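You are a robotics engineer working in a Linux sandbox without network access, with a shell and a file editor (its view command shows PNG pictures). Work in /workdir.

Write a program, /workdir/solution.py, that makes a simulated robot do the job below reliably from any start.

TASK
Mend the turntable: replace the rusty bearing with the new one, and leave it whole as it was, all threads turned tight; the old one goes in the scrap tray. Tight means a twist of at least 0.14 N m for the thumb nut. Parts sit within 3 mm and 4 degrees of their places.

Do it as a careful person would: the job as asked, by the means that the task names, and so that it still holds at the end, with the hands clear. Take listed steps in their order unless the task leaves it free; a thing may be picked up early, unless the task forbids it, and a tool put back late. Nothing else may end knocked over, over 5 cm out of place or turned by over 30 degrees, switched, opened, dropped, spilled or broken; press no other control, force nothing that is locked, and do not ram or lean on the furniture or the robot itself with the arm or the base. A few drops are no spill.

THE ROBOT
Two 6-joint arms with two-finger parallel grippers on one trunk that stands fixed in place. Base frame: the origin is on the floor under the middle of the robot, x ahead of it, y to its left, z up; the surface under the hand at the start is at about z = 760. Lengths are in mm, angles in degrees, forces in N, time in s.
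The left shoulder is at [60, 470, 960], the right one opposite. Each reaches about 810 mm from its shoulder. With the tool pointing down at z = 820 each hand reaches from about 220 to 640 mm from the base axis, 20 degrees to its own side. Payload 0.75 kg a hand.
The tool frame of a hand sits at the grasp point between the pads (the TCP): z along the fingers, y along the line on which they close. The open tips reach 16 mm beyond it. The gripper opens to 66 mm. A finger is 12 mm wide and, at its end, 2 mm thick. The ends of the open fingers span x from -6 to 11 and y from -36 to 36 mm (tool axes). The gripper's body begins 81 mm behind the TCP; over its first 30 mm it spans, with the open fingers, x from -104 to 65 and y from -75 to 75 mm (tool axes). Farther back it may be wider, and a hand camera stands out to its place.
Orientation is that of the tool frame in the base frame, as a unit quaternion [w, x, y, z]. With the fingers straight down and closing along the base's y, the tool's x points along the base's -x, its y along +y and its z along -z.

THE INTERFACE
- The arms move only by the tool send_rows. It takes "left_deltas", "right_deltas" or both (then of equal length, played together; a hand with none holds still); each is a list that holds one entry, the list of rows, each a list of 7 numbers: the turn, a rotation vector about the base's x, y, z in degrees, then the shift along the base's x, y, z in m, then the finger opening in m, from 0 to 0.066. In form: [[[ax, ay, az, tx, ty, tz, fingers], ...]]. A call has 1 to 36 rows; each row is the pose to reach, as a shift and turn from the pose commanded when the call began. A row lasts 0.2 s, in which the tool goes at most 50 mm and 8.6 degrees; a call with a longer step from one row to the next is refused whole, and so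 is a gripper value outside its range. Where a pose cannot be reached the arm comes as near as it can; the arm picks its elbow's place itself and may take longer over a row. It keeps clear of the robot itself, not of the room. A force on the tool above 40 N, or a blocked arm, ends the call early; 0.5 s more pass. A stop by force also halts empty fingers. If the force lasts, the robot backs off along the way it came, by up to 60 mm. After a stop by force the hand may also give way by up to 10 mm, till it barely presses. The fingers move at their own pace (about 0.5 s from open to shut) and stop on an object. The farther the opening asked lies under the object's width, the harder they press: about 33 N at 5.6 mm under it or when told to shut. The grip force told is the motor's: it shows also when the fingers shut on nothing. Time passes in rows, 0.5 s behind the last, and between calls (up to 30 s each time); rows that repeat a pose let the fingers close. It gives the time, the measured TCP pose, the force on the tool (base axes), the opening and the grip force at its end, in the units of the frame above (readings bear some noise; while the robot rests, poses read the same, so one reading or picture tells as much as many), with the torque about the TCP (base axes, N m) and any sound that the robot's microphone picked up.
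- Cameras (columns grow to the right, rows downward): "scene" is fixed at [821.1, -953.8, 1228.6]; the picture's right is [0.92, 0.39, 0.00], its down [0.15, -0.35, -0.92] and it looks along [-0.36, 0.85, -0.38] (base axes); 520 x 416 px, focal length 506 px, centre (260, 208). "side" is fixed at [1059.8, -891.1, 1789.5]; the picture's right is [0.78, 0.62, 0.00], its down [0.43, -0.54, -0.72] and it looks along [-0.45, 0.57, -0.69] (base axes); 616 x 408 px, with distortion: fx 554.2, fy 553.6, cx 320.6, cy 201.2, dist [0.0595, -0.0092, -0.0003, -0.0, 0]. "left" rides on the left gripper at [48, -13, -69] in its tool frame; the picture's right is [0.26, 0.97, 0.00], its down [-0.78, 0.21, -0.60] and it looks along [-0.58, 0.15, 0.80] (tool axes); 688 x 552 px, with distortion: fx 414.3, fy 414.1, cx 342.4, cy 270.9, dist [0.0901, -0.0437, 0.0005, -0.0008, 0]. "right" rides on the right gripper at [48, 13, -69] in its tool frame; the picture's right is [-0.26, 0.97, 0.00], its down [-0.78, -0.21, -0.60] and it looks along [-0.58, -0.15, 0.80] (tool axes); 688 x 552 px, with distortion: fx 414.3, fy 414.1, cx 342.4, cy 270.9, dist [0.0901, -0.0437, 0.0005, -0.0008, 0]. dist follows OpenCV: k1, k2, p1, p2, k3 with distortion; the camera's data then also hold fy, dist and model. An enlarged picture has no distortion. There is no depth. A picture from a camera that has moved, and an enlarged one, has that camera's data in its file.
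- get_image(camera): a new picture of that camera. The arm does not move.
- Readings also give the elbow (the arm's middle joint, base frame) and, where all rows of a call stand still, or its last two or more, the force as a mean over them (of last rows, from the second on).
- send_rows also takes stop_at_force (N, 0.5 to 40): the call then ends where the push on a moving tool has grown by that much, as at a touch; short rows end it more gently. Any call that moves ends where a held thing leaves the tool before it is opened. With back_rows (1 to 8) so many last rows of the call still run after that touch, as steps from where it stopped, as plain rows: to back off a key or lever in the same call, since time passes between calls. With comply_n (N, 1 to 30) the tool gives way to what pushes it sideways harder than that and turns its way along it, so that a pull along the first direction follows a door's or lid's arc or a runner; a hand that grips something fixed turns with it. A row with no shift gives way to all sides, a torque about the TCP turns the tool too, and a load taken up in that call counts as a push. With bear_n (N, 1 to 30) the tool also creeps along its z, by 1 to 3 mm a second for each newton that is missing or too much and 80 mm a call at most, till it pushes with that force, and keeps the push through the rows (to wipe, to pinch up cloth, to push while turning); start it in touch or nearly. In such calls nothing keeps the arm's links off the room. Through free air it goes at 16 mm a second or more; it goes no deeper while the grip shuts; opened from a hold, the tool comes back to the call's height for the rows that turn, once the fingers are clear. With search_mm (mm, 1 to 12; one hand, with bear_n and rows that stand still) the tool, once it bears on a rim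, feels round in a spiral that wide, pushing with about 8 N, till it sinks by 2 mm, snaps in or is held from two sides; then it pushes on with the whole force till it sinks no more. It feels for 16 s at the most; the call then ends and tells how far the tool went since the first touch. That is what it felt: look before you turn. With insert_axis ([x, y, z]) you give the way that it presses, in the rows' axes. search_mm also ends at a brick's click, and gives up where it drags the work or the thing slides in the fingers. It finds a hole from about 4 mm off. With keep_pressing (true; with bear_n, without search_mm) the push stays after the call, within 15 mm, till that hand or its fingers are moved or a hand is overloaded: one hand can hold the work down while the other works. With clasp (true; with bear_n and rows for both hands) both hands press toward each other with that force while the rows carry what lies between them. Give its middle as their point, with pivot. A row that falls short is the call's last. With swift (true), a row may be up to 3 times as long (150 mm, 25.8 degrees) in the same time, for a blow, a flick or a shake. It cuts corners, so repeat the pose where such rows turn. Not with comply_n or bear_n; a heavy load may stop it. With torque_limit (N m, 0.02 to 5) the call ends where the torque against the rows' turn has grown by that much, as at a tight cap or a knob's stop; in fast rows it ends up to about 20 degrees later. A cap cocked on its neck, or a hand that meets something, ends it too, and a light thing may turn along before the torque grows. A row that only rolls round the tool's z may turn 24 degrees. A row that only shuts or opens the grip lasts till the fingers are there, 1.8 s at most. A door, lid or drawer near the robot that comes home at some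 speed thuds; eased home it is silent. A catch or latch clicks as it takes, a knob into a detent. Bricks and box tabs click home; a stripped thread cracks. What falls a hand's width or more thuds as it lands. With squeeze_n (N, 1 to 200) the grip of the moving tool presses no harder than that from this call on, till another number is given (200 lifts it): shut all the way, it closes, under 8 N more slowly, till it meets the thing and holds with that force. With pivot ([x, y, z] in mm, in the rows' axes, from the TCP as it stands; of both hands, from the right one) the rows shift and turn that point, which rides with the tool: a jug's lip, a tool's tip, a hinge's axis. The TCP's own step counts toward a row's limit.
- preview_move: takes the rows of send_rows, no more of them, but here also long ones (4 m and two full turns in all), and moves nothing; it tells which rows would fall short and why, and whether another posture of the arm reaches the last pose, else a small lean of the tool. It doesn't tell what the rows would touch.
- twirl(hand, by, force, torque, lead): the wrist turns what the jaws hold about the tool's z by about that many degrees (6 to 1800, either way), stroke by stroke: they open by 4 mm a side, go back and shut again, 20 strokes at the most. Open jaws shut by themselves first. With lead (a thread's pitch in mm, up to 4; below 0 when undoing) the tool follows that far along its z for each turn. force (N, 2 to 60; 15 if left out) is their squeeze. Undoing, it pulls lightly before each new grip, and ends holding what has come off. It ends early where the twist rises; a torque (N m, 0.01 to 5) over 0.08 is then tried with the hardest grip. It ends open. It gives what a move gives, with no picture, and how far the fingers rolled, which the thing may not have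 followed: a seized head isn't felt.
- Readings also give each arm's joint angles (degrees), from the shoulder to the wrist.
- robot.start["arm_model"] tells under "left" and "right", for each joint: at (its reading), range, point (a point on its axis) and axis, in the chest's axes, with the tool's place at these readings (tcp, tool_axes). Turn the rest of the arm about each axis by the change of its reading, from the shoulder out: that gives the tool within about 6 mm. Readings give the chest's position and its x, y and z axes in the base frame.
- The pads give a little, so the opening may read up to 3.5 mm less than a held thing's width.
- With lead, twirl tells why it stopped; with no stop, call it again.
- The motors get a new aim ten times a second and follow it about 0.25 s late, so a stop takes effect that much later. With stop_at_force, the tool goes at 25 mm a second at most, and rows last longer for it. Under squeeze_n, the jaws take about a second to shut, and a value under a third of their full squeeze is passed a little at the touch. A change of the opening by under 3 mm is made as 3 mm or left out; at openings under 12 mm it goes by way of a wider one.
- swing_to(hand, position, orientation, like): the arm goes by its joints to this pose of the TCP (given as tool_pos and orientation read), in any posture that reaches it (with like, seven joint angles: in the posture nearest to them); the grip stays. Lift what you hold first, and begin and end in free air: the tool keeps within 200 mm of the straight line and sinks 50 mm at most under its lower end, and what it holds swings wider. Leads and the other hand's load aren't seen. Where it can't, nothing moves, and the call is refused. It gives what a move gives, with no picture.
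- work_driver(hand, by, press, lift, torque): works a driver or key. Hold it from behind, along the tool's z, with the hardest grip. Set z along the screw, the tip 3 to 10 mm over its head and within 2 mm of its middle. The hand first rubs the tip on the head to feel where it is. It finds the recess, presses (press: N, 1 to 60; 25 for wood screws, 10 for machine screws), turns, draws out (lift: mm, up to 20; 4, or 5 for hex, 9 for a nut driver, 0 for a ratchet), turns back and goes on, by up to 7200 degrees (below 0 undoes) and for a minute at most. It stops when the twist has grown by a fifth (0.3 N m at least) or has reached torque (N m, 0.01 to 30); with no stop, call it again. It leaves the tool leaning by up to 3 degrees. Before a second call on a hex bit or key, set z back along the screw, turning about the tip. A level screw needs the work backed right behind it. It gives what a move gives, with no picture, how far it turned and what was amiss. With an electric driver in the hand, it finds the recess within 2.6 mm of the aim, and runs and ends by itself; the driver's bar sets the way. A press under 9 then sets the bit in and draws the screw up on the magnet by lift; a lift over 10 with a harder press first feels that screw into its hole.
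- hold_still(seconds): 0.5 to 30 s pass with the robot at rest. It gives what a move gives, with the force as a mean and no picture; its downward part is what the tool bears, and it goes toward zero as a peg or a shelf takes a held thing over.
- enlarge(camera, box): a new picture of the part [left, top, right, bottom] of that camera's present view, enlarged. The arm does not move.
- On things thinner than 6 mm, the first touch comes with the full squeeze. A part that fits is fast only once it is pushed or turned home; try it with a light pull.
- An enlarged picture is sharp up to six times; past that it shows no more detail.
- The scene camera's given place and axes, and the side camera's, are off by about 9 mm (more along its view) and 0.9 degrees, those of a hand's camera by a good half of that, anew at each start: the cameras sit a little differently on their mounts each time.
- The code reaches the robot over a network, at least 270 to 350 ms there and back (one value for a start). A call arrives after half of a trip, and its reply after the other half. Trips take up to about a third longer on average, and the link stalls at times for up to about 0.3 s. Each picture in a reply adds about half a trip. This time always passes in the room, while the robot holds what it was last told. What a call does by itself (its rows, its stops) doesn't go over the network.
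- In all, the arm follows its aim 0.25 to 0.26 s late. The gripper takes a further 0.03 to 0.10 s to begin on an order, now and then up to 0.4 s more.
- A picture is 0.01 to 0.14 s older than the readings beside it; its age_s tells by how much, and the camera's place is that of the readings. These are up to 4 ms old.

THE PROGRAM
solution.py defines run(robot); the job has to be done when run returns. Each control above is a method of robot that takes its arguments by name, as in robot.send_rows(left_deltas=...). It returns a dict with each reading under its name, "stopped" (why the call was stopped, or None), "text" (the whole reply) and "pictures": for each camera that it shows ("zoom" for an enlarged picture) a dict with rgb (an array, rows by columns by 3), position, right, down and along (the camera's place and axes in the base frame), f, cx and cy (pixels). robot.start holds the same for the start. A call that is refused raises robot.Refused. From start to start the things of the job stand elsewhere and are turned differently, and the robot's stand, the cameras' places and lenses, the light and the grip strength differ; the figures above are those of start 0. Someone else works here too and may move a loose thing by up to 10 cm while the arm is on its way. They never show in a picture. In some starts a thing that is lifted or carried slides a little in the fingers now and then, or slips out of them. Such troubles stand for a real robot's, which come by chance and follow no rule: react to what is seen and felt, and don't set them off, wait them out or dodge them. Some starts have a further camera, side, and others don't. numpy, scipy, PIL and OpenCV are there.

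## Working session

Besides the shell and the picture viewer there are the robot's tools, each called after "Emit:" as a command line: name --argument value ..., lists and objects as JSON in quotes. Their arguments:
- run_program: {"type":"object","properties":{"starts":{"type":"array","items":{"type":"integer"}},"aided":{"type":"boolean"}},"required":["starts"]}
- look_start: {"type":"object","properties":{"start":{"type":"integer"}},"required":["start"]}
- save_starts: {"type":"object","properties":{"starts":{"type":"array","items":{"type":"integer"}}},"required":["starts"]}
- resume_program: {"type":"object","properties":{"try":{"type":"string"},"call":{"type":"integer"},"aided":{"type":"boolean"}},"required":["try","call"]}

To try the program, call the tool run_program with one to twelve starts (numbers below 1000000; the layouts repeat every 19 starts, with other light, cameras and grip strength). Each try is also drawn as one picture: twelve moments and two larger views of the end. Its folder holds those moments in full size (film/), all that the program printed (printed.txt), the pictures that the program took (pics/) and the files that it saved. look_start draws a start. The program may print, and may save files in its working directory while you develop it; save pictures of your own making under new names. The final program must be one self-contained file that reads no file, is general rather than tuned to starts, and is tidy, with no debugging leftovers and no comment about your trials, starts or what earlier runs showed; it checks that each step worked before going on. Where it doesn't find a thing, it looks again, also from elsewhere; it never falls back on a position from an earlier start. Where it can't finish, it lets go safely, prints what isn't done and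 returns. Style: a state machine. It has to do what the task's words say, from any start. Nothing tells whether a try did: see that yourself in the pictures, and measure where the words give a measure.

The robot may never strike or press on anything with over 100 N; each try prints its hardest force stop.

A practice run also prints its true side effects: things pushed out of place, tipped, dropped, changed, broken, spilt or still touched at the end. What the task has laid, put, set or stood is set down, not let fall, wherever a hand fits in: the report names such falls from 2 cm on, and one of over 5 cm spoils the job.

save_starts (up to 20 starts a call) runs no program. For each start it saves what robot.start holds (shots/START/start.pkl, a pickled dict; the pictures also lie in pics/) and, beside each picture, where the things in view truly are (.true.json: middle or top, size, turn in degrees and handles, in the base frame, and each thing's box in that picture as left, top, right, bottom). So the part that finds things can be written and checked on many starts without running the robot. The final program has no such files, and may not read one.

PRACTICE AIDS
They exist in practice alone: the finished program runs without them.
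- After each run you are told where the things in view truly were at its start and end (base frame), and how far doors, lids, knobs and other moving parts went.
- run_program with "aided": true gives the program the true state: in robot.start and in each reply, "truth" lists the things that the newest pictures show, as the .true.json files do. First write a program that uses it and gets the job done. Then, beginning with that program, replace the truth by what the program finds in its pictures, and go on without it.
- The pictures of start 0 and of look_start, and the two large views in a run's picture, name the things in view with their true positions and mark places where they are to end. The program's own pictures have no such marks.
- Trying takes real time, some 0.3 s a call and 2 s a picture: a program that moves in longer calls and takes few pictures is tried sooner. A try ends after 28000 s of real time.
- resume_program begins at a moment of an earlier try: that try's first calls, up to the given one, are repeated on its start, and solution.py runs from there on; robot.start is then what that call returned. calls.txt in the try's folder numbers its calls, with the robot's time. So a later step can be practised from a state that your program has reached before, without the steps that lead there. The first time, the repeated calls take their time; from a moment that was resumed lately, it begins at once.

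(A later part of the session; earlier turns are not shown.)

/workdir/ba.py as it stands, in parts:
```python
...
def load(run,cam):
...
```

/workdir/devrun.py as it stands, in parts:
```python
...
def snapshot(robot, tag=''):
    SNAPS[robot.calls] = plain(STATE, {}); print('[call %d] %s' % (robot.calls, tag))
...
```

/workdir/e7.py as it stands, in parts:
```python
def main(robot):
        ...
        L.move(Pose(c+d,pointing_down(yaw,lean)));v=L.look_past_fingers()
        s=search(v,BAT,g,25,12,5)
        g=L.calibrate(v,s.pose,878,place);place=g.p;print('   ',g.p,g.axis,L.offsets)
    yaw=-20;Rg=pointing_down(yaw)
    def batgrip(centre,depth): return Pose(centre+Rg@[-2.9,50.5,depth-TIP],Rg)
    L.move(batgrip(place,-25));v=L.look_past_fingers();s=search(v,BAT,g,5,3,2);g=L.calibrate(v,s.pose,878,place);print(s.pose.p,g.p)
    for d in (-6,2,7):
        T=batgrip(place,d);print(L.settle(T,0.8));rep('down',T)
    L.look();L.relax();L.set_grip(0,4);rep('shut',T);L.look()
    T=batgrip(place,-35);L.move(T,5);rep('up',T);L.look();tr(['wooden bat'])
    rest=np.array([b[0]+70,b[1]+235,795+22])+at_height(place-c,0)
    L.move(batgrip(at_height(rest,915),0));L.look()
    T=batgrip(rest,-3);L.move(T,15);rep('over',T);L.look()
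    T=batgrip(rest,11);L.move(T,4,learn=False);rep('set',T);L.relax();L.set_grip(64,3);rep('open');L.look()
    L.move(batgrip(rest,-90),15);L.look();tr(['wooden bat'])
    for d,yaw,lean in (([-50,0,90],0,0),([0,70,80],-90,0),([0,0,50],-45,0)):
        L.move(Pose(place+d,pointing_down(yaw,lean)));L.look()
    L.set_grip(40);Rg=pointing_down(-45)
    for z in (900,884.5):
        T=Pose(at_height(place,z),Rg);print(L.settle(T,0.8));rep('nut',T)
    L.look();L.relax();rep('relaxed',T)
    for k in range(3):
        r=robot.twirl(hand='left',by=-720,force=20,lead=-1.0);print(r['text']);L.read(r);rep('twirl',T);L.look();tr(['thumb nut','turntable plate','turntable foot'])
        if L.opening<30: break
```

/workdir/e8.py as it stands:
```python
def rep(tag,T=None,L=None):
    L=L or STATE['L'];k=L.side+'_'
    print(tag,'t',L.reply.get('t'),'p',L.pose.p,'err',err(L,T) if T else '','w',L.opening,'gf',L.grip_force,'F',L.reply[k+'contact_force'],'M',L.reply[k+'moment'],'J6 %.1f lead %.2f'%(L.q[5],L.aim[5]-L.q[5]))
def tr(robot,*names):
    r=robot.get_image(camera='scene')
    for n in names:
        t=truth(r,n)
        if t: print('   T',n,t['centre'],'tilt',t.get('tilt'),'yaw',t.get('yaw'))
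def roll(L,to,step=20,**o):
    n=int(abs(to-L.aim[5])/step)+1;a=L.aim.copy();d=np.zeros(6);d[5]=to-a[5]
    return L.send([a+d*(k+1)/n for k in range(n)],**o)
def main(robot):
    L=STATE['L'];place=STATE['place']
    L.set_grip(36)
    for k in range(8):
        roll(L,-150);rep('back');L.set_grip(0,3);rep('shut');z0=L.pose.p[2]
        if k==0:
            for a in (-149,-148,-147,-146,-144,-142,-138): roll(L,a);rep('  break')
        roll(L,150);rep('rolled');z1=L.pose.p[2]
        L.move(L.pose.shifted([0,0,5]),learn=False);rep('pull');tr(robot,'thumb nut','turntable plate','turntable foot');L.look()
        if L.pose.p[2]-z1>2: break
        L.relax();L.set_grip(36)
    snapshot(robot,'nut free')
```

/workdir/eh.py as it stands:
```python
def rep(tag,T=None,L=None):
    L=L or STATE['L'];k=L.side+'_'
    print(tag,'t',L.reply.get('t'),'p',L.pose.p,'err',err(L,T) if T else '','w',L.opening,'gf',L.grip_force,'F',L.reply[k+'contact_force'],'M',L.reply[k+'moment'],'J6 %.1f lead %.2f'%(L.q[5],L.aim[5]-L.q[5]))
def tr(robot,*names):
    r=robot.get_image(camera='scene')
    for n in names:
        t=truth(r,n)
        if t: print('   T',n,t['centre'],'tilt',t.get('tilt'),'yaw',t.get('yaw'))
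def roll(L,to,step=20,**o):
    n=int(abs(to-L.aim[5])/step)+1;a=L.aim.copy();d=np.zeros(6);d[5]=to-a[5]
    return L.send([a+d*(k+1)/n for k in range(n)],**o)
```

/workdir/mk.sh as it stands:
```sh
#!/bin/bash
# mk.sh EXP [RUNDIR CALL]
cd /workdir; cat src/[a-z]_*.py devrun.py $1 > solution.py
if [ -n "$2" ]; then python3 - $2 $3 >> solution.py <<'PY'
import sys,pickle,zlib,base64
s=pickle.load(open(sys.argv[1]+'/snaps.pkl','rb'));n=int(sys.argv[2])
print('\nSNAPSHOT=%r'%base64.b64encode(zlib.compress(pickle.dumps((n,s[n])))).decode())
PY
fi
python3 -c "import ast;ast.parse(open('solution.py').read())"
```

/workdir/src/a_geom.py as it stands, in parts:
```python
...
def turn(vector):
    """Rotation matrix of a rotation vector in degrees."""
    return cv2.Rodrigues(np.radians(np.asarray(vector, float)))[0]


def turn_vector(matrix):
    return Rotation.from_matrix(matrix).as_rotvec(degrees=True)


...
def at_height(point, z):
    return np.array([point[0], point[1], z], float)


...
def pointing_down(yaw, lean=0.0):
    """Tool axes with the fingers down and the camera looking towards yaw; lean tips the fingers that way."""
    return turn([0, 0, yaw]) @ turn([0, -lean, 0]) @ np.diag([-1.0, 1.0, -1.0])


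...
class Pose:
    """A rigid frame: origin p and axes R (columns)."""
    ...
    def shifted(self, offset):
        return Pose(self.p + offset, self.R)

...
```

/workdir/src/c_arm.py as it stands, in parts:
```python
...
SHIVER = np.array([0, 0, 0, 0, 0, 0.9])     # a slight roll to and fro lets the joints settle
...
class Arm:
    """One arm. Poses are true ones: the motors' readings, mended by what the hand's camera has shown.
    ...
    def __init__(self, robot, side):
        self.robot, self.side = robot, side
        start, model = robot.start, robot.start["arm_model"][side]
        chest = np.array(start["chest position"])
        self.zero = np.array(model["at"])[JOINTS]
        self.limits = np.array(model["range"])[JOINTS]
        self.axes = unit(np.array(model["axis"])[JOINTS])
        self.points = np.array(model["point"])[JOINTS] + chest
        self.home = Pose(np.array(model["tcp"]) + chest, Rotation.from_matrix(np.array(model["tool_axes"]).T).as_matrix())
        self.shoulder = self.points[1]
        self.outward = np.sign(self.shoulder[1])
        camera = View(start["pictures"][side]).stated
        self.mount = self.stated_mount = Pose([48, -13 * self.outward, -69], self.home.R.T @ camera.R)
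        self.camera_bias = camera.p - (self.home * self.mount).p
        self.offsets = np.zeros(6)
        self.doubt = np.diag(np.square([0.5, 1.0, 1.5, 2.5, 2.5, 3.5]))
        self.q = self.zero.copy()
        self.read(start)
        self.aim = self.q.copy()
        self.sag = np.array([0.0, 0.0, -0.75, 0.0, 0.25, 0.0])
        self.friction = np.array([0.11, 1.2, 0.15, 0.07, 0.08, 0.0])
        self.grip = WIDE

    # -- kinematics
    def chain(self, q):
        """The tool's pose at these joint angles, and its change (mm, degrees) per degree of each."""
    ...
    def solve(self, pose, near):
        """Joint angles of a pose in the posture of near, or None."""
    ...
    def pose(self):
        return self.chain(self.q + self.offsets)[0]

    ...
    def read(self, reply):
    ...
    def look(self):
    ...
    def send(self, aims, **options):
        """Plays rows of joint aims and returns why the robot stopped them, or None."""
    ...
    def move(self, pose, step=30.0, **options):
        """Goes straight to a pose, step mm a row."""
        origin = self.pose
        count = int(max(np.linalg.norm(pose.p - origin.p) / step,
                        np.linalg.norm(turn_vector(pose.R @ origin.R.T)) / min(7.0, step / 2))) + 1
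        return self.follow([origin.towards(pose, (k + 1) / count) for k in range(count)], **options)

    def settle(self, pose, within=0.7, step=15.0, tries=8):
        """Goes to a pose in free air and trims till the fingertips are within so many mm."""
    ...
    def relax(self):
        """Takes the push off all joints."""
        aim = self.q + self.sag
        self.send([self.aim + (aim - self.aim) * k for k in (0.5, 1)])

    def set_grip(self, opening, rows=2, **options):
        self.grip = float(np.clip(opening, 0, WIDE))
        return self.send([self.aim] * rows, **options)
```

```bash
cd /workdir; cat > an5.py <<'EOF'
from dev import *
from scipy.optimize import least_squares
for n in range(19):
    s=pickle.load(open('shots/%d/start.pkl'%n,'rb'));q=np.array(s['left_joint angles']);r=np.array(s['right_joint angles'])
    print(n,s['left_tool_pos'],s['left_orientation'],q,(q[1]+q[3]+q[5]).round(1),s['right_tool_pos'],(r[1]+r[3]+r[5]).round(1))
class Rb: pass
rb=Rb();rb.start=pickle.load(open('shots/8/start.pkl','rb'))
A=Arm(rb,'left');D=[]
for run in ('006','009','010','008'):
    L=pickle.load(open('runs/%s_start8/log.pkl'%run,'rb'))
    for e in [e for e in L if e['kind']=='rows' and e['side']=='left']:
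        dq=e['q']-e['q0']
        if e['q'][2]<30 or 50<e['r']['left_grip_width']<58: continue
        P=A.chain(e['aims'][-1])[0];T,J=A.chain(e['q']);Ji=np.linalg.inv(J)
        D.append((e['aims'][-1]-e['q'],Ji,T.R,np.sign(dq)*(np.abs(dq)>0.25),e['q']))
rows=[];y=[]
sd=np.array([.08,.2,.4,.1,.3,.15])
for lead,Ji,R,way,q in D:
    for j in range(6):
        if j==1 and way[j]==0: continue
        r=np.zeros(18);r[:3]=-Ji[j,:3];r[3:6]=-Ji[j,3:]@R
        if j in(1,2,4): r[6+j]=1
        r[12+j]=way[j];rows.append(r/sd[j]);y.append(lead[j]/sd[j])
rows=np.array(rows);y=np.array(y);H=rows.T@rows+1e-3*np.eye(18);x=np.linalg.solve(H,rows.T@y)
print(x.reshape(3,6),np.sqrt(np.diag(np.linalg.inv(H))).reshape(3,6),(y-rows@x).std());print(A.home.p+x[:3],turn_vector(A.home.R@turn(x[3:6])@pointing_down(0).T))
EOF
python3 an5.py
```

```text
0 [312.5, 167.3, 1072.5] [-0.003, 0.001, 1.0, 0.005] [50.2  7.4  0.  78.4  0.  95.  50.1] 180.8 [325.7, -138.7, 1008.8] 180.7
1 [431.4, 296.7, 1030.7] [-0.004, 0.001, 1.0, 0.003] [25.1 10.4  0.  82.3 -0.1 87.9 24.9] 180.6 [286.5, -45.8, 1063.3] 180.9
2 [312.3, 168.5, 1093.2] [-0.003, 0.001, 1.0, 0.004] [50.1  7.5  0.  74.2  0.  98.9 50. ] 180.6 [337.9, -104.5, 1007.3] 180.8
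3 [328.0, 135.0, 1043.9] [-0.003, 0.0, 1.0, 0.005] [51.4 14.2  0.  74.4  0.  92.1 51.3] 180.7 [311.7, -168.6, 1049.5] 180.8
4 [375.8, 184.2, 1008.3] [-0.004, 0.0, 1.0, 0.005] [42.2 13.9  0.  81.7  0.  85.2 42.1] 180.8 [343.5, -85.4, 1007.8] 180.8
5 [324.1, 143.6, 1008.1] [-0.003, 0.001, 1.0, 0.005] [51.  12.7  0.  83.3  0.  84.7 50.9] 180.7 [308.5, -173.8, 1066.0] 180.7
6 [403.1, 256.7, 1031.0] [-0.006, 0.001, 1.0, 0.003] [31.9  9.3  0.  83.7  0.  87.8 31.7] 180.8 [343.6, -84.6, 1007.3] 180.9
7 [275.2, 91.7, 1082.0] [-0.004, 0.001, 1.0, 0.005] [ 60.3  16.4   0.   63.8   0.1 100.5  60.2] 180.7 [332.4, -121.9, 1008.3] 180.8
8 [312.0, 167.7, 1051.9] [-0.004, 0.001, 1.0, 0.005] [50.2  7.1  0.  82.6  0.  91.1 50.1] 180.8 [337.3, -107.8, 1047.3] 180.7
9 [268.4, 110.2, 1073.2] [-0.004, 0.001, 1.0, 0.005] [59.9 11.9  0.  72.1  0.1 96.8 59.7] 180.8 [340.2, -98.6, 1008.0] 180.8
10 [285.4, 209.3, 1128.9] [-0.004, 0.001, 1.0, 0.004] [ 49.1  -1.    0.   77.9   0.1 103.7  49. ] 180.6 [333.6, -118.0, 1035.8] 180.8
11 [330.7, 128.2, 1008.4] [-0.003, 0.0, 1.0, 0.006] [51.7 16.   0.  78.6 -0.1 86.2 51.6] 180.8 [330.1, -127.1, 1007.9] 180.9
12 [343.3, 239.4, 1093.5] [-0.005, 0.0, 1.0, 0.003] [39.2  1.9  0.  81.3  0.  97.4 39.1] 180.6 [342.2, -89.3, 1007.2] 180.9
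13 [309.0, 173.6, 1097.5] [-0.003, 0.0, 1.0, 0.003] [49.9  6.4  0.  74.8  0.1 99.4 49.9] 180.6 [329.6, -127.6, 1008.3] 180.7
14 [386.1, 341.3, 1110.5] [-0.005, 0.0, 1.0, 0.003] [ 21.6  -0.5   0.   81.   -0.1 100.2  21.5] 180.7 [341.8, -93.0, 1042.1] 180.8
15 [339.0, 245.6, 1079.8] [-0.004, 0.0, 1.0, 0.004] [38.8  0.3  0.  85.9  0.  94.6 38.8] 180.8 [348.0, -63.7, 1006.9] 180.9
16 [395.3, 355.7, 1059.7] [-0.004, 0.001, 1.0, 0.002] [18.8 -0.7  0.  90.9  0.  90.3 18.7] 180.5 [288.8, -28.4, 1056.6] 180.9
17 [299.0, 190.6, 1101.6] [-0.003, 0.001, 1.0, 0.003] [49.4  2.5  0.  79.1  0.  99.  49.4] 180.6 [284.0, -56.2, 1081.0] 180.8
18 [292.3, 200.8, 1135.5] [-0.004, 0.0, 1.0, 0.004] [ 49.2   1.6   0.   73.5   0.  105.5  49.1] 180.6 [345.0, -78.5, 1007.5] 180.8
[[ 0.28  0.26  5.63  0.85 -0.68 -0.06]
 [ 0.   -1.44 -0.28  0.   -0.14  0.  ]
 [ 0.09  1.17  0.26  0.04  0.09  0.09]] [[ 0.25  0.25  0.82  0.01  0.02  0.01]
 [31.62  0.11  0.13 31.62  0.1  31.62]
 [ 0.01  0.02  0.03  0.01  0.02  0.01]] 1.4045940699769641
[ 312.38  168.06 1057.63] [-0.24 -0.23  0.01]
```

```bash
cd /workdir
python3 - <<'EOF'
s=open('src/c_arm.py').read()
s=s.replace('''        self.aim = self.q.copy()
        self.sag = np.array([0.0, 0.0, -0.75, 0.0, 0.25, 0.0])
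        self.friction = np.array([0.11, 1.2, 0.15, 0.07, 0.08, 0.0])
''','''        self.aim = self.q.copy()
        self.aim[1] -= np.clip(self.q[[1, 2, 4]].sum() - 180, 0, 1.5)     # the shoulder has sagged from upright
        self.sag = np.array([0.0, -1.3, -0.3, 0.0, -0.1, 0.0])
        self.friction = np.array([0.1, 1.2, 0.2, 0.05, 0.08, 0.0])
''')
open('src/c_arm.py','w').write(s)
s=open('e7.py').read()
s=s[:s.index("    for d,yaw,lean in (([-50,0,90],0,0),([0,70,80],-90,0),([0,0,50]")]
i=s.index('    def rep');j=s.index('    R.move')
s=s[:i]+"    STATE.update(L=L,R=R,c=c,b=b)\n"+s[j:]
s=s.replace("tr(['wooden bat'])","").replace(";L.look()","").replace("L.look();L.relax()","L.relax()").replace(";\n","\n")
s+='''    STATE['place']=place;STATE['rest']=rest
    L.set_grip(38);Rg=pointing_down(-45-150)
    L.move(Pose(at_height(place,930),pointing_down(-45)))
    L.move(Pose(at_height(place,910),Rg))
    for z in (898,884.5):
        T=Pose(at_height(place,z),Rg);print(L.settle(T,0.8));rep('nut',T)
    L.relax();rep('relaxed',T);snapshot(robot,'at nut')
    for k in range(8):
        roll(L,-150);rep('back');L.set_grip(0,3);rep('shut');z0=L.pose.p[2]
        if k==0:
            for a in (-149,-148,-147,-146,-144,-142,-138): roll(L,a);rep('  break')
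        roll(L,150);rep('rolled');z1=L.pose.p[2]
        L.move(L.pose.shifted([0,0,5]),learn=False);rep('pull');tr(robot,'thumb nut','turntable plate','turntable foot');L.look()
        if L.pose.p[2]-z1>2: break
        L.relax();L.set_grip(36)
    snapshot(robot,'nut free')
'''
open('e8.py','w').write(open('eh.py').read()+s)
EOF
./mk.sh e8.py
```

```text
(no output)
```

Emit:
run_program --starts '[8]' --aided true

```text
start 8: the program ran to its end; ended at 193 s after 99 calls; force stops 0; side effects: none; picture: runs/011_start8/film.png
truly, at the start (base frame, mm): turntable foot middle [434.0, 73.0, 824.0], turned -108.0 degrees; new bearing middle [374.0, -150.0, 776.0], turned -100.0 degrees; turntable plate middle [434.0, 73.0, 843.0], turned -108.0 degrees; wooden bat middle [434.0, 73.0, 867.0], turned -108.0 degrees; thumb nut middle [434.0, 73.0, 872.0], turned -108.0 degrees; rusty bearing middle [434.0, 73.0, 816.0], turned -108.0 degrees; whirler scrap top [462.0, -177.0, 774.0], turned -90.0 degrees; scrap tray middle [462.0, -177.0, 783.0], turned -90.0 degrees; repair board middle [401.0, 47.0, 778.0], turned -90.0 degrees
truly, at the end (base frame, mm): turntable foot middle [429.0, 78.0, 824.0], turned -108.0 degrees; new bearing middle [374.0, -150.0, 776.0], turned -100.0 degrees; turntable plate middle [429.0, 78.0, 843.0], turned -108.0 degrees; wooden bat middle [474.0, 283.0, 806.0], turned -110.0 degrees; thumb nut middle [429.0, 78.0, 878.0], turned -103.0 degrees; rusty bearing middle [429.0, 78.0, 816.0], turned -108.0 degrees; whirler scrap top [462.0, -177.0, 774.0], turned -90.0 degrees; repair board middle [401.0, 47.0, 778.0], turned -90.0 degrees; scrap tray middle [462.0, -177.0, 783.0], turned -90.0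 degrees; painted plate middle [699.0, -18.0, 771.0], turned -90.0 degrees; phone middle [659.0, 283.0, 765.0], turned -126.0 degrees; palette middle [799.0, 142.0, 766.0], turned -52.0 degrees
d t 144.4 p [436.66  83.81 893.53] err  w 26.2 gf 31.9 F [-1.0, 0.6, 1.0] M [-0.17, -0.02, 0.0] J6 149.6 lead 0.40
pull t 146.5 p [435.9   84.67 893.6 ] err  w 26.2 gf 31.7 F [-2.4, 3.2, -13.3] M [-0.23, -0.23, 0.03] J6 150.4 lead -0.40
   T thumb nut [430.0, 74.0, 876.0] tilt 0 yaw -3.0
   T turntable plate [430.0, 75.0, 843.0] tilt 0 yaw -110.0
   T turntable foot [430.0, 74.0, 824.0] tilt 0 yaw -110.0
back t 154.3 p [434.36  85.61 893.16] err  w 36.3 gf 0.0 F [-9.1, 9.9, -5.5] M [-0.25, -0.16, 0.04] J6 -149.4 lead -0.60
shut t 156.2 p [433.24  83.38 893.73] err  w 26.4 gf 32.8 F [-5.6, 4.3, -2.7] M [0.04, 0.26, 0.04] J6 -149.8 lead -0.20
rolled t 160.4 p [435.91  85.74 894.34] err  w 26.4 gf 32.4 F [-3.1, 2.7, 0.6] M [-0.21, -0.28, -0.02] J6 149.4 lead 0.60
pull t 162.5 p [435.32  86.35 894.54] err  w 26.2 gf 31.7 F [-1.1, 2.6, -9.3] M [-0.25, -0.15, 0.08] J6 150.6 lead -0.60
   T thumb nut [429.0, 75.0, 877.0] tilt 0 yaw -64.0
   T turntable plate [430.0, 76.0, 843.0] tilt 0 yaw -109.0
   T turntable foot [429.0, 75.0, 824.0] tilt 0 yaw -109.0
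back t 170.6 p [434.93  86.11 896.59] err  w 36.3 gf 0.0 F [6.5, -5.0, 1.2] M [0.2, 0.22, 0.02] J6 -149.6 lead -0.40
shut t 172.2 p [433.94  84.06 896.39] err  w 26.2 gf 32.0 F [-4.9, 3.5, -1.0] M [-0.27, 0.07, 0.1] J6 -149.7 lead -0.30
rolled t 176.3 p [435.97  85.67 896.88] err  w 26.2 gf 31.9 F [7.4, -7.5, 1.5] M [0.1, 0.06, -0.03] J6 149.5 lead 0.50
pull t 178.5 p [434.06  87.23 897.82] err  w 26.2 gf 32.1 F [-13.9, 15.5, -19.3] M [-0.17, -0.17, 0.03] J6 150.2 lead -0.20
   T thumb nut [428.0, 78.0, 879.0] tilt 1 yaw -124.0
   T turntable plate [428.0, 79.0, 844.0] tilt 0 yaw -108.0
   T turntable foot [428.0, 78.0, 824.0] tilt 0 yaw -108.0
back t 186.5 p [432.83  87.46 899.51] err  w 36.3 gf 0.1 F [-6.8, 6.2, -3.3] M [-0.13, -0.13, 0.04] J6 -149.7 lead -0.30
shut t 188.2 p [431.77  86.22 899.85] err  w 25.8 gf 31.8 F [-4.2, 3.1, -0.4] M [-0.21, -0.15, 0.02] J6 -149.8 lead -0.20
STOP stopped in row 4 (left hand): the held thing left the tool; the commanded pose is now the measured one
rolled t 189.8 p [432.86  86.25 901.05] err  w 0.0 gf 23.9 F [1.6, -1.3, 0.8] M [0.04, 0.03, 0.01] J6 -110.3 lead -0.27
pull t 192.0 p [432.31  86.84 904.63] err  w 0.0 gf 23.0 F [-5.4, 5.8, -6.2] M [-0.26, -0.23, 0.03] J6 -110.7 lead 0.13
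   T thumb nut [429.0, 78.0, 878.0] tilt 0 yaw -103.0
   T turntable plate [429.0, 78.0, 843.0] tilt 0 yaw -108.0
   T turntable foot [429.0, 78.0, 824.0] tilt 0 yaw -108.0
[call 99] nut free
```

```bash
cd /workdir; cat runs/011*/printed.txt | cut -c1-190
```

```text
mount True [ 50.91  -8.69 -69.85] [-0.25  0.51  0.2 ]
    [440.79  80.82 878.  ] [0. 0. 1.] [-0.    0.01 -0.03 -2.27 -0.19  1.17]
    [440.76  80.84 877.94] [-0.  0.  1.] [-0.17  0.79 -1.53 -2.24  0.73  1.01]
    [440.86  80.66 878.15] [ 0. -0.  1.] [-0.24  0.    0.03 -2.57 -0.23 -1.36]
    [440.81  80.79 878.01] [-0.  0.  1.] [-0.15  0.08 -0.07 -2.57 -0.23 -1.39]
[441.25  81.2  877.78] [440.78  80.88 877.92]
True
down t 33.0 p [460.72 127.27 900.58] err [-0.08  0.02  0.57 -0.01  0.04  0.04] w 61.0 gf 0.1 F [-9.5, 8.1, -0.4] M [0.05, -0.11, -0.01] J6 21.8 lead -0.12
True
down t 34.9 p [460.78 127.57 893.14] err [-0.03  0.32  1.13 -0.27 -0.22 -0.02] w 61.0 gf 0.0 F [-0.8, -0.6, 4.3] M [0.2, 0.11, -0.04] J6 21.7 lead -0.02
True
down t 36.8 p [460.78 126.92 886.41] err [-0.03 -0.33 -0.6   0.03 -0.03 -0.13] w 61.0 gf 0.0 F [-0.2, 1.4, 2.5] M [0.19, 0.05, -0.06] J6 21.7 lead -0.01
shut t 39.9 p [460.26 126.76 886.71] err [-0.54 -0.49 -0.3   0.15  0.09 -0.09] w 56.2 gf 31.8 F [-1.5, 1.1, -0.6] M [0.23, 0.24, -0.02] J6 21.8 lead -0.16
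up t 43.7 p [459.02 128.04 921.34] err [-1.78  0.79 -7.67  0.82  0.73 -0.02] w 56.2 gf 31.8 F [9.8, -8.2, -4.8] M [0.25, 0.11, 0.02] J6 21.9 lead -0.26
over t 50.3 p [496.34 336.93 835.4 ] err [-1.47  0.68 -0.6  -0.03  0.07 -0.16] w 56.2 gf 32.1 F [-3.2, 0.5, 0.7] M [0.04, -0.12, 0.14] J6 -2.0 lead 0.10
set t 52.8 p [498.5  336.71 825.48] err [ 0.7   0.45  3.48 -0.2  -0.18 -0.31] w 56.2 gf 31.5 F [5.1, -1.0, 11.4] M [-0.02, 0.55, -0.01] J6 -2.3 lead 0.51
open t 55.8 p [498.59 336.62 825.7 ] err  w 64.3 gf 0.0 F [1.8, -0.7, -2.7] M [0.07, -0.2, -0.04] J6 -2.5 lead 0.18
True
nut t 76.3 p [440.21  81.01 897.63] err [-0.59  0.22 -0.37  0.45  0.13 -0.01] w 38.2 gf 0.0 F [8.9, -9.5, -2.1] M [0.0, -0.01, 0.04] J6 -148.0 lead -0.37
True
nut t 80.3 p [441.26  81.34 884.81] err [ 0.45  0.55  0.31 -0.05 -0.07 -0.01] w 38.2 gf 0.0 F [-5.2, 5.5, 0.8] M [0.1, 0.0, -0.03] J6 -148.2 lead -0.21
relaxed t 81.6 p [441.26  81.2  887.71] err [ 0.45  0.41  3.21 -0.   -0.01 -0.02] w 38.2 gf 0.1 F [-4.2, 5.1, -2.1] M [-0.04, 0.09, 0.01] J6 -148.2 lead -0.27
[call 38] at nut
back t 82.7 p [441.49  81.04 887.87] err  w 38.2 gf 0.2 F [1.6, -2.0, 0.3] M [0.11, 0.23, 0.03] J6 -149.5 lead -0.50
shut t 84.5 p [441.25  80.63 887.98] err  w 26.8 gf 32.1 F [3.6, -4.3, 0.2] M [0.16, 0.27, 0.1] J6 -149.6 lead -0.40
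  break t 85.5 p [441.25  80.62 887.81] err  w 26.8 gf 32.4 F [6.4, -6.2, 1.1] M [0.19, 0.32, -0.1] J6 -149.5 lead 0.50
  break t 86.7 p [441.31  80.63 887.82] err  w 26.8 gf 31.4 F [5.9, -6.7, 4.1] M [0.38, 0.12, -0.33] J6 -149.2 lead 1.20
  break t 88.0 p [441.75  80.7  887.72] err  w 26.8 gf 32.0 F [7.4, -7.3, 4.2] M [0.39, 0.13, -0.28] J6 -148.4 lead 1.40
  break t 89.0 p [441.45  80.93 888.06] err  w 26.8 gf 31.8 F [-13.5, 13.5, -2.4] M [-0.12, -0.36, -0.21] J6 -147.0 lead 1.00
  break t 90.1 p [441.97  80.8  887.81] err  w 26.7 gf 32.1 F [7.2, -7.5, 2.8] M [0.33, 0.15, -0.22] J6 -144.8 lead 0.80
  break t 91.3 p [442.07  80.86 887.97] err  w 26.4 gf 31.8 F [-10.0, 10.8, -0.4] M [0.0, -0.17, -0.12] J6 -142.7 lead 0.70
  break t 92.3 p [442.37  80.8  887.97] err  w 26.2 gf 31.8 F [-5.8, 7.8, 0.1] M [-0.21, -0.2, -0.2] J6 -138.9 lead 0.90
rolled t 96.2 p [440.97  79.6  888.67] err  w 26.2 gf 31.7 F [2.6, -3.5, 1.0] M [0.18, 0.25, -0.05] J6 149.5 lead 0.50
pull t 98.3 p [440.8   79.69 888.86] err  w 26.2 gf 32.0 F [5.2, -8.3, -10.8] M [-0.01, -0.17, 0.0] J6 150.5 lead -0.50
   T thumb nut [434.0, 73.0, 873.0] tilt 0 yaw 178.0
   T turntable plate [434.0, 73.0, 843.0] tilt 0 yaw -108.0
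   T turntable foot [434.0, 73.0, 824.0] tilt 0 yaw -108.0
back t 106.5 p [440.44  80.38 890.3 ] err  w 36.1 gf 0.1 F [-11.5, 11.4, -5.5] M [-0.22, -0.18, 0.06] J6 -149.6 lead -0.40
shut t 108.1 p [440.94  80.61 890.6 ] err  w 26.2 gf 31.9 F [-4.1, 4.7, 0.5] M [-0.08, 0.09, 0.04] J6 -149.7 lead -0.30
rolled t 112.3 p [440.65  80.49 891.5 ] err  w 26.2 gf 31.8 F [-7.8, 8.0, 0.1] M [-0.16, -0.2, -0.03] J6 149.6 lead 0.40
pull t 114.4 p [439.6   80.9  891.64] err  w 26.2 gf 32.1 F [-3.3, 3.4, -12.3] M [-0.26, -0.33, 0.01] J6 150.3 lead -0.30
   T thumb nut [433.0, 73.0, 874.0] tilt 0 yaw 117.0
   T turntable plate [433.0, 73.0, 843.0] tilt 0 yaw -109.0
   T turntable foot [433.0, 73.0, 824.0] tilt 0 yaw -109.0
back t 122.4 p [437.79  80.9  891.56] err  w 36.1 gf 0.1 F [1.6, -2.4, -1.3] M [-0.02, 0.09, 0.05] J6 -149.3 lead -0.70
shut t 124.1 p [438.22  81.37 891.8 ] err  w 26.2 gf 32.1 F [-1.6, 2.8, -0.3] M [-0.1, -0.01, 0.08] J6 -149.7 lead -0.30
rolled t 128.2 p [439.43  82.49 892.56] err  w 26.2 gf 31.8 F [-1.1, 2.3, 0.1] M [-0.08, -0.21, -0.01] J6 149.3 lead 0.70
pull t 130.2 p [438.46  83.23 892.76] err  w 26.2 gf 31.6 F [2.9, -0.3, -11.9] M [-0.25, -0.15, 0.02] J6 150.5 lead -0.50
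   T thumb nut [432.0, 74.0, 875.0] tilt 0 yaw 57.0
   T turntable plate [432.0, 74.0, 843.0] tilt 0 yaw -109.0
   T turntable foot [432.0, 74.0, 824.0] tilt 0 yaw -108.0
back t 138.4 p [437.19  84.47 892.34] err  w 36.3 gf 0.0 F [1.4, -1.5, -1.1] M [-0.03, 0.1, 0.02] J6 -149.5 lead -0.50
shut t 140.3 p [436.23  82.39 892.51] err  w 26.2 gf 31.5 F [5.1, -6.6, 0.2] M [0.19, 0.22, 0.0] J6 -149.8 lead -0.20
rolled t 144.4 p [436.66  83.81 893.53] err  w 26.2 gf 31.9 F [-1.0, 0.6, 1.0] M [-0.17, -0.02, 0.0] J6 149.6 lead 0.40
pull t 146.5 p [435.9   84.67 893.6 ] err  w 26.2 gf 31.7 F [-2.4, 3.2, -13.3] M [-0.23, -0.23, 0.03] J6 150.4 lead -0.40
   T thumb nut [430.0, 74.0, 876.0] tilt 0 yaw -3.0
   T turntable plate [430.0, 75.0, 843.0] tilt 0 yaw -110.0
   T turntable foot [430.0, 74.0, 824.0] tilt 0 yaw -110.0
back t 154.3 p [434.36  85.61 893.16] err  w 36.3 gf 0.0 F [-9.1, 9.9, -5.5] M [-0.25, -0.16, 0.04] J6 -149.4 lead -0.60
shut t 156.2 p [433.24  83.38 893.73] err  w 26.4 gf 32.8 F [-5.6, 4.3, -2.7] M [0.04, 0.26, 0.04] J6 -149.8 lead -0.20
rolled t 160.4 p [435.91  85.74 894.34] err  w 26.4 gf 32.4 F [-3.1, 2.7, 0.6] M [-0.21, -0.28, -0.02] J6 149.4 lead 0.60
pull t 162.5 p [435.32  86.35 894.54] err  w 26.2 gf 31.7 F [-1.1, 2.6, -9.3] M [-0.25, -0.15, 0.08] J6 150.6 lead -0.60
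   T thumb nut [429.0, 75.0, 877.0] tilt 0 yaw -64.0
   T turntable plate [430.0, 76.0, 843.0] tilt 0 yaw -109.0
   T turntable foot [429.0, 75.0, 824.0] tilt 0 yaw -109.0
back t 170.6 p [434.93  86.11 896.59] err  w 36.3 gf 0.0 F [6.5, -5.0, 1.2] M [0.2, 0.22, 0.02] J6 -149.6 lead -0.40
shut t 172.2 p [433.94  84.06 896.39] err  w 26.2 gf 32.0 F [-4.9, 3.5, -1.0] M [-0.27, 0.07, 0.1] J6 -149.7 lead -0.30
rolled t 176.3 p [435.97  85.67 896.88] err  w 26.2 gf 31.9 F [7.4, -7.5, 1.5] M [0.1, 0.06, -0.03] J6 149.5 lead 0.50
pull t 178.5 p [434.06  87.23 897.82] err  w 26.2 gf 32.1 F [-13.9, 15.5, -19.3] M [-0.17, -0.17, 0.03] J6 150.2 lead -0.20
   T thumb nut [428.0, 78.0, 879.0] tilt 1 yaw -124.0
   T turntable plate [428.0, 79.0, 844.0] tilt 0 yaw -108.0
   T turntable foot [428.0, 78.0, 824.0] tilt 0 yaw -108.0
back t 186.5 p [432.83  87.46 899.51] err  w 36.3 gf 0.1 F [-6.8, 6.2, -3.3] M [-0.13, -0.13, 0.04] J6 -149.7 lead -0.30
shut t 188.2 p [431.77  86.22 899.85] err  w 25.8 gf 31.8 F [-4.2, 3.1, -0.4] M [-0.21, -0.15, 0.02] J6 -149.8 lead -0.20
STOP stopped in row 4 (left hand): the held thing left the tool; the commanded pose is now the measured one
rolled t 189.8 p [432.86  86.25 901.05] err  w 0.0 gf 23.9 F [1.6, -1.3, 0.8] M [0.04, 0.03, 0.01] J6 -110.3 lead -0.27
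pull t 192.0 p [432.31  86.84 904.63] err  w 0.0 gf 23.0 F [-5.4, 5.8, -6.2] M [-0.26, -0.23, 0.03] J6 -110.7 lead 0.13
   T thumb nut [429.0, 78.0, 878.0] tilt 0 yaw -103.0
   T turntable plate [429.0, 78.0, 843.0] tilt 0 yaw -108.0
   T turntable foot [429.0, 78.0, 824.0] tilt 0 yaw -108.0
[call 99] nut free
```

```bash
cd /workdir
cat > an5.py <<'EOF'
from dev import *
class Rb: pass
rb=Rb();rb.start=pickle.load(open('shots/8/start.pkl','rb'))
A=Arm(rb,'left');D=[]
L=pickle.load(open('runs/011_start8/log.pkl','rb'))
for e in [e for e in L if e['kind']=='rows' and e['side']=='left'][:-2]:
    T,J=A.chain(e['q']);r=e['r']
    tau=np.degrees(J[:3].T@np.array(r['left_contact_force']))/1000+J[3:].T@np.array(r['left_moment'])
    D.append((e['aims'][-1]-e['q'],tau))
    if len(D)<48:print(e['call'],e['q'].round(0),'dq',(e['q']-e['q0'])[1:3].round(1),'lead',D[-1][0],'tau',tau,'sag',e['sag'][[1,2,4]],e['fr'][1].round(2))
lead,tau=map(np.array,zip(*D))
for j in range(6):
    k=np.arange(len(lead))>4
    x=np.polyfit(tau[k,j],lead[k,j],1);print(j,'kp',-1/x[0],'lead0',x[1],'res',(lead[k,j]-np.polyval(x,tau[k,j])).std(),'tau sd',tau[k,j].std())
EOF
python3 an5.py
```

```text
2 [41. 27. 64.  2. 99. 12.] dq [ 19.6 -18.3] lead [ 0.11 -0.18 -0.54 -0.19  0.33 -0.11] tau [-0.17 -1.5  -1.13  0.03  0.11  0.04] sag [-1.3 -0.3 -0.1] 1.2
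4 [41. 27. 64.  2. 99. 12.] dq [ 0.1 -0.1] lead [ 0.1  -0.26 -0.43 -0.19  0.02 -0.11] tau [ 0.05  1.49  5.14 -0.1   3.36  0.07] sag [-1.34 -0.32  0.07] 1.18
6 [41. 27. 64.  2. 99. 12.] dq [-0. -0.] lead [ 0.15 -0.32 -0.33 -0.21  0.1  -0.11] tau [ 0.3   0.21  1.98 -0.02  1.55  0.06] sag [-1.34 -0.32  0.07] 1.18
7 [ 44.  51.  20.   4. 124.  16.] dq [ 24.2 -44. ] lead [ 0.25 -1.3   1.38 -0.18 -0.77 -0.35] tau [-0.11  0.48  1.57 -0.13  2.16  0.05] sag [-1.34 -0.32  0.07] 1.18
9 [51. 33. 60.  2. 87. 50.] dq [-18.5  39.8] lead [ 0.17 -2.62  0.29 -0.   -0.02 -0.25] tau [-0.84 -1.58 -6.12 -0.11 -4.59  0.02] sag [-1.91  0.63 -0.39] 0.96
11 [ 41.  29.  69.   3.  83. -50.] dq [-3.7  8.5] lead [ 0.11 -2.94  0.75 -0.32 -0.57  0.08] tau [ 0.16  1.23 -1.46 -0.04 -1.97 -0.02] sag [-1.79  0.36 -0.17] 0.91
13 [47. 42. 49.  3. 90.  3.] dq [ 13.2 -20. ] lead [ 0.28 -0.78  0.28 -0.32 -0.46 -0.05] tau [ 0.5   2.32  5.64 -0.03  4.46  0.  ] sag [-1.91  0.46 -0.33] 0.96
15 [41. 37. 61.  3. 81. 22.] dq [-4.8 12.8] lead [-0.06 -2.51 -0.25 -0.12  0.45 -0.19] tau [ 0.31  0.36 -3.71  0.23 -3.57  0.03] sag [-1.82  0.47 -0.43] 0.99
17 [41. 38. 63.  2. 79. 22.] dq [0.6 1.6] lead [ 0.01 -0.31  0.11  0.01  0.07 -0.05] tau [ 0.23 -1.71 -0.29  0.01  0.67  0.03] sag [-1.67  0.01  0.05] 0.93
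18 [41. 38. 63.  3. 79. 22.] dq [ 0.4 -0.2] lead [ 0.02 -0.5  -0.15 -0.14  0.04 -0.12] tau [ 0.14  0.9   3.28 -0.13  2.44 -0.01] sag [-1.54 -0.02  0.08] 1.02
19 [41. 38. 64.  3. 77. 22.] dq [0.  1.4] lead [ 0.05 -0.13 -0.27 -0.17  0.4  -0.02] tau [ 0.56 -2.03 -0.99  0.14  0.26 -0.03] sag [-1.53  0.    0.04] 1.02
20 [41. 39. 64.  3. 77. 22.] dq [0.7 0. ] lead [ 0.16 -0.39 -0.29 -0.17  0.15 -0.01] tau [-0.42 -1.08 -0.28 -0.28  0.37 -0.05] sag [-1.42 -0.14  0.17] 1.1
21 [41. 39. 64.  3. 77. 22.] dq [ 0.1 -0.1] lead [ 0.05 -1.51 -0.01 -0.14 -0.1  -0.16] tau [-0.16  1.9   3.   -0.14  1.53 -0.02] sag [-1.44 -0.14  0.19] 1.08
22 [41. 39. 64.  3. 77. 22.] dq [-0. -0.] lead [ 0.04 -1.49  0.02 -0.14 -0.08 -0.16] tau [ 0.11  0.78  1.   -0.    0.7  -0.01] sag [-1.44 -0.14  0.19] 1.08
23 [41. 38. 60.  3. 84. 22.] dq [-1.2 -4.6] lead [-0.11 -3.24 -0.56  0.04  0.11 -0.26] tau [-0.22  2.27 -1.39 -0.18 -2.33  0.03] sag [-1.44 -0.14  0.19] 1.08
24 [17. 22. 84.  3. 74. -2.] dq [-15.6  24.2] lead [-0.08 -2.83  0.24 -0.12 -0.15 -0.18] tau [-0.5   0.69 -4.9  -0.08 -3.82  0.03] sag [-1.66 -0.21  0.14] 1.23
25 [17. 30. 92.  3. 59. -2.] dq [7.2 8.2] lead [ 0.01 -0.24 -0.32 -0.24  0.17  0.1 ] tau [ 0.09 -0.02  0.86  0.08  0.53  0.14] sag [-1.63 -0.08  0.04] 1.22
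26 [17. 31. 92.  3. 57. -2.] dq [1.2 0.1] lead [ 0.28  0.11 -0.04 -0.36 -0.17  0.51] tau [-0.27 -5.39 -4.23  0.16 -0.51  0.01] sag [-1.54 -0.3   0.14] 1.25
27 [17. 31. 92.  3. 57. -2.] dq [-0. -0.] lead [ 0.07 -1.53 -0.3  -0.26  0.14  0.18] tau [ 0.28  0.53 -0.48 -0.04 -0.72 -0.05] sag [-1.54 -0.3   0.14] 1.25
28 [17. 31. 92.  3. 57. -2.] dq [-0. -0.] lead [ 0.07 -1.52 -0.29 -0.26  0.14  0.18] tau [ 0.09  0.81 -0.18 -0.11 -0.56 -0.05] sag [-1.54 -0.3   0.14] 1.25
29 [17. 22. 85.  3. 73. -2.] dq [-8.5 -7. ] lead [ 0.13 -2.13 -0.69 -0.19  0.21 -0.09] tau [-0.37  1.55 -0.79 -0.13 -1.09  0.05] sag [-1.54 -0.3   0.14] 1.25
30 [17. 22. 85.  3. 73. -2.] dq [-0.  -0.4] lead [ 0.12 -2.09 -0.28 -0.19 -0.31 -0.09] tau [ 0.3   2.65  2.77 -0.01  0.6  -0.02] sag [-1.21 -0.39  0.14] 1.12
31 [46. 42. 50.  3. 88.  2.] dq [ 20.1 -34.2] lead [ 0.23 -0.46 -0.14 -0.17 -0.14  0.02] tau [-0.09  2.09  4.57 -0.2   3.44  0.04] sag [-1.21 -0.39  0.14] 1.12
32 [  46.   44.   52.    2.   85. -148.] dq [1.3 2.1] lead [ 0.05 -1.66  1.43  0.19 -1.38 -0.34] tau [-0.12 -2.96 -4.03  0.15 -2.23  0.01] sag [-1.4  -0.17 -0.04] 1.04
33 [  46.   43.   55.    2.   82. -148.] dq [-0.1  2.6] lead [-0.19 -3.3   0.85  0.3  -0.73 -0.14] tau [ 0.59 -1.82 -6.54  0.28 -5.19  0.03] sag [-1.79  0.25 -0.42] 0.78
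34 [  46.   43.   55.    2.   82. -148.] dq [-0.4  0. ] lead [-0.22 -3.22  0.95  0.3  -1.09 -0.54] tau [-0.37 -1.21 -6.08 -0.06 -5.09 -0.01] sag [-2.01  0.37 -0.49] 0.93
35 [  46.   43.   55.    2.   82. -148.] dq [-0. -0.] lead [-0.24 -3.32  1.06  0.37 -1.27 -0.37] tau [-0.02  0.33 -2.53  0.04 -2.61  0.04] sag [-2.09  0.48 -0.65] 0.99
36 [  46.   43.   57.    3.   80. -148.] dq [0.2 1.7] lead [-0.06 -1.    1.04  0.24 -1.08 -0.31] tau [ 0.23 -3.04 -2.99  0.12 -1.1  -0.01] sag [-2.17  0.6  -0.81] 1.03
37 [  46.   43.   57.    3.   80. -148.] dq [0.  0.4] lead [ 0.14 -0.95  0.72  0.22 -0.82 -0.21] tau [ 0.03  0.2   1.75 -0.11  1.58 -0.03] sag [-2.13  0.67 -0.86] 1.06
38 [  46.   43.   57.    3.   80. -148.] dq [-0.  -0.5] lead [-0.02 -2.06  1.13  0.17 -1.44 -0.27] tau [-0.26  1.65  2.3  -0.05  1.35  0.01] sag [-2.09  0.62 -0.83] 1.08
39 [  46.   43.   57.    3.   80. -150.] dq [ 0.  -0.1] lead [-0.02 -2.09  1.2   0.17 -1.45 -0.5 ] tau [ 0.09 -0.11 -0.49  0.15 -0.27  0.04] sag [-2.09  0.62 -0.83] 1.08
40 [  46.   43.   57.    3.   80. -150.] dq [-0. -0.] lead [-0.07 -2.08  1.22  0.18 -1.44 -0.4 ] tau [ 0.08 -0.21 -1.15  0.19 -0.82  0.11] sag [-2.09  0.62 -0.83] 1.08
41 [  46.   43.   57.    3.   80. -150.] dq [-0.   0.1] lead [-0.07 -2.06  1.13  0.18 -1.34  0.5 ] tau [-0.11 -0.88 -2.2   0.05 -1.42 -0.08] sag [-2.09  0.62 -0.83] 1.08
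42 [  46.   43.   57.    3.   80. -149.] dq [ 0. -0.] lead [-0.07 -2.06  1.14  0.19 -1.33  1.2 ] tau [ 0.5  -2.52 -3.09 -0.09 -1.41 -0.31] sag [-2.09  0.62 -0.83] 1.08
43 [  46.   43.   57.    3.   80. -148.] dq [0. 0.] lead [-0.02 -2.06  1.13  0.17 -1.24  1.4 ] tau [ 0.09 -2.66 -3.48 -0.21 -1.7  -0.26] sag [-2.09  0.62 -0.83] 1.08
44 [  46.   43.   57.    3.   80. -147.] dq [-0.  0.] lead [-0.03 -2.01  1.1   0.17 -1.34  1.  ] tau [ 0.49  2.33  5.15 -0.22  3.49 -0.23] sag [-2.09  0.62 -0.83] 1.08
45 [  46.   43.   57.    3.   80. -145.] dq [ 0. -0.] lead [-0.   -2.06  1.14  0.17 -1.23  0.8 ] tau [ 0.18 -1.93 -3.09 -0.1  -1.73 -0.2 ] sag [-2.09  0.62 -0.83] 1.08
46 [  46.   43.   57.    3.   80. -143.] dq [-0. -0.] lead [ 0.01 -2.04  1.14  0.18 -1.24  0.7 ] tau [ 0.03  1.15  3.68 -0.25  2.82 -0.13] sag [-2.09  0.62 -0.83] 1.08
47 [  46.   43.   57.    3.   80. -139.] dq [ 0.  -0.1] lead [ 0.03 -2.08  1.21  0.18 -1.24  0.9 ] tau [-0.43  0.35  2.09 -0.3   1.64 -0.21] sag [-2.09  0.62 -0.83] 1.08
48 [ 46.  42.  58.   3.  79. 150.] dq [-0.6  1. ] lead [-0.21 -1.47  0.22  0.27 -0.24  0.5 ] tau [ 0.33 -0.55 -1.08  0.17 -0.56 -0.04] sag [-2.09  0.62 -0.83] 1.08
49 [ 46.  42.  58.   3.  79. 151.] dq [-0. -0.] lead [-0.22 -3.39 -0.12  0.27 -0.04 -0.5 ] tau [ 1.04  5.08  0.68  0.21 -2.01 -0.01] sag [-2.09  0.62 -0.83] 1.08
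52 [ 46.  42.  58.   3.  79. 150.] dq [-0.   0.1] lead [ 0.05 -2.05  0.52  0.18 -0.61 -0.17] tau [-0.35  0.96  0.6   0.05  0.12 -0.02] sag [-2.09  0.62 -0.83] 1.08
53 [ 46.  42.  58.   3.  79. 150.] dq [-0. -0.] lead [ 0.05 -2.05  0.52  0.17 -0.61 -0.17] tau [ 0.12  0.44 -0.42  0.17 -0.57 -0.01] sag [-2.09  0.62 -0.83] 1.08
54 [  46.   42.   57.    2.   80. -150.] dq [-0.  -0.2] lead [ 0.06 -2.02  0.75  0.28 -1.1  -0.4 ] tau [0.24 3.83 5.41 0.02 2.96 0.05] sag [-2.09  0.62 -0.83] 1.08
55 [  46.   42.   57.    2.   80. -150.] dq [ 0.  -0.1] lead [ 0.08 -2.03  0.81  0.38 -1.13 -0.3 ] tau [-0.17  0.16  1.42  0.05  1.25  0.04] sag [-2.09  0.62 -0.83] 1.08
56 [ 46.  42.  58.   2.  79. 150.] dq [-0.5  0.8] lead [-0.   -1.49 -0.01  0.49 -0.32  0.4 ] tau [ 0.13  0.45  2.53 -0.05  1.98 -0.04] sag [-2.09  0.62 -0.83] 1.08
57 [ 46.  42.  58.   2.  79. 150.] dq [-0. -0.] lead [-0.02 -3.38 -0.15  0.39 -0.26 -0.3 ] tau [ 0.03  6.58  4.45 -0.15  0.56 -0.01] sag [-2.09  0.62 -0.83] 1.08
0 kp 11.79920582149868 lead0 0.007264329107141973 res 0.10049548489004383 tau sd 0.4119074910954818
1 kp 6.364180021666837 lead0 -1.8774370356076941 res 0.7064332250606807 tau sd 2.608375278427373
2 kp 33.28652440982758 lead0 0.3887326820015391 res 0.5076266431546745 tau sd 3.363923015473343
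3 kp 7.779500867556031 lead0 0.12104518459237862 res 0.2155806244927059 tau sd 0.16545515913832948
4 kp 36.50121304902495 lead0 -0.584858597490642 res 0.5096607997080048 tau sd 2.122765734179099
5 kp 0.22354499225645225 lead0 -0.0886367892642004 res 0.2643854127690507 tau sd 0.07766325023610561
```

```bash
cd /workdir; cat eh.py > e9.py; cat >> e9.py <<'EOF'
def rolltest(L,tag):
    out=[]
    for a in (0,-90,-170,-90,0,90,170,90,0):
        roll(L,a);L.send([L.aim+SHIVER*(-1)**k for k in range(4)]+[L.aim]);print(tag,a,'lead',L.aim-L.q,'z',L.pose.p[2].round(1))
def main(robot):
    L=Arm(robot,'left');R=Arm(robot,'right');STATE.update(L=L)
    T=Pose([400,130,980],pointing_down(-45));q=L.solve(T,L.q)
    x,y,z,w=Rotation.from_matrix(T.R).as_quat()
    r=robot.swing_to(hand='left',position=T.p.tolist(),orientation=[w,x,y,z],like=np.insert(q,2,0).tolist());print(r['text']);L.read(r);L.aim=q
    rolltest(L,'swing')
    s=L.send([L.aim+[0,-k,0,0,0,0] for k in (1,2,3)],stop_at_force=0.5);L.aim=L.q.copy();print(L.reply['text']);print(L.q)
    rolltest(L,'stop')
EOF
./mk.sh e9.py
```

```text
(no output)
```

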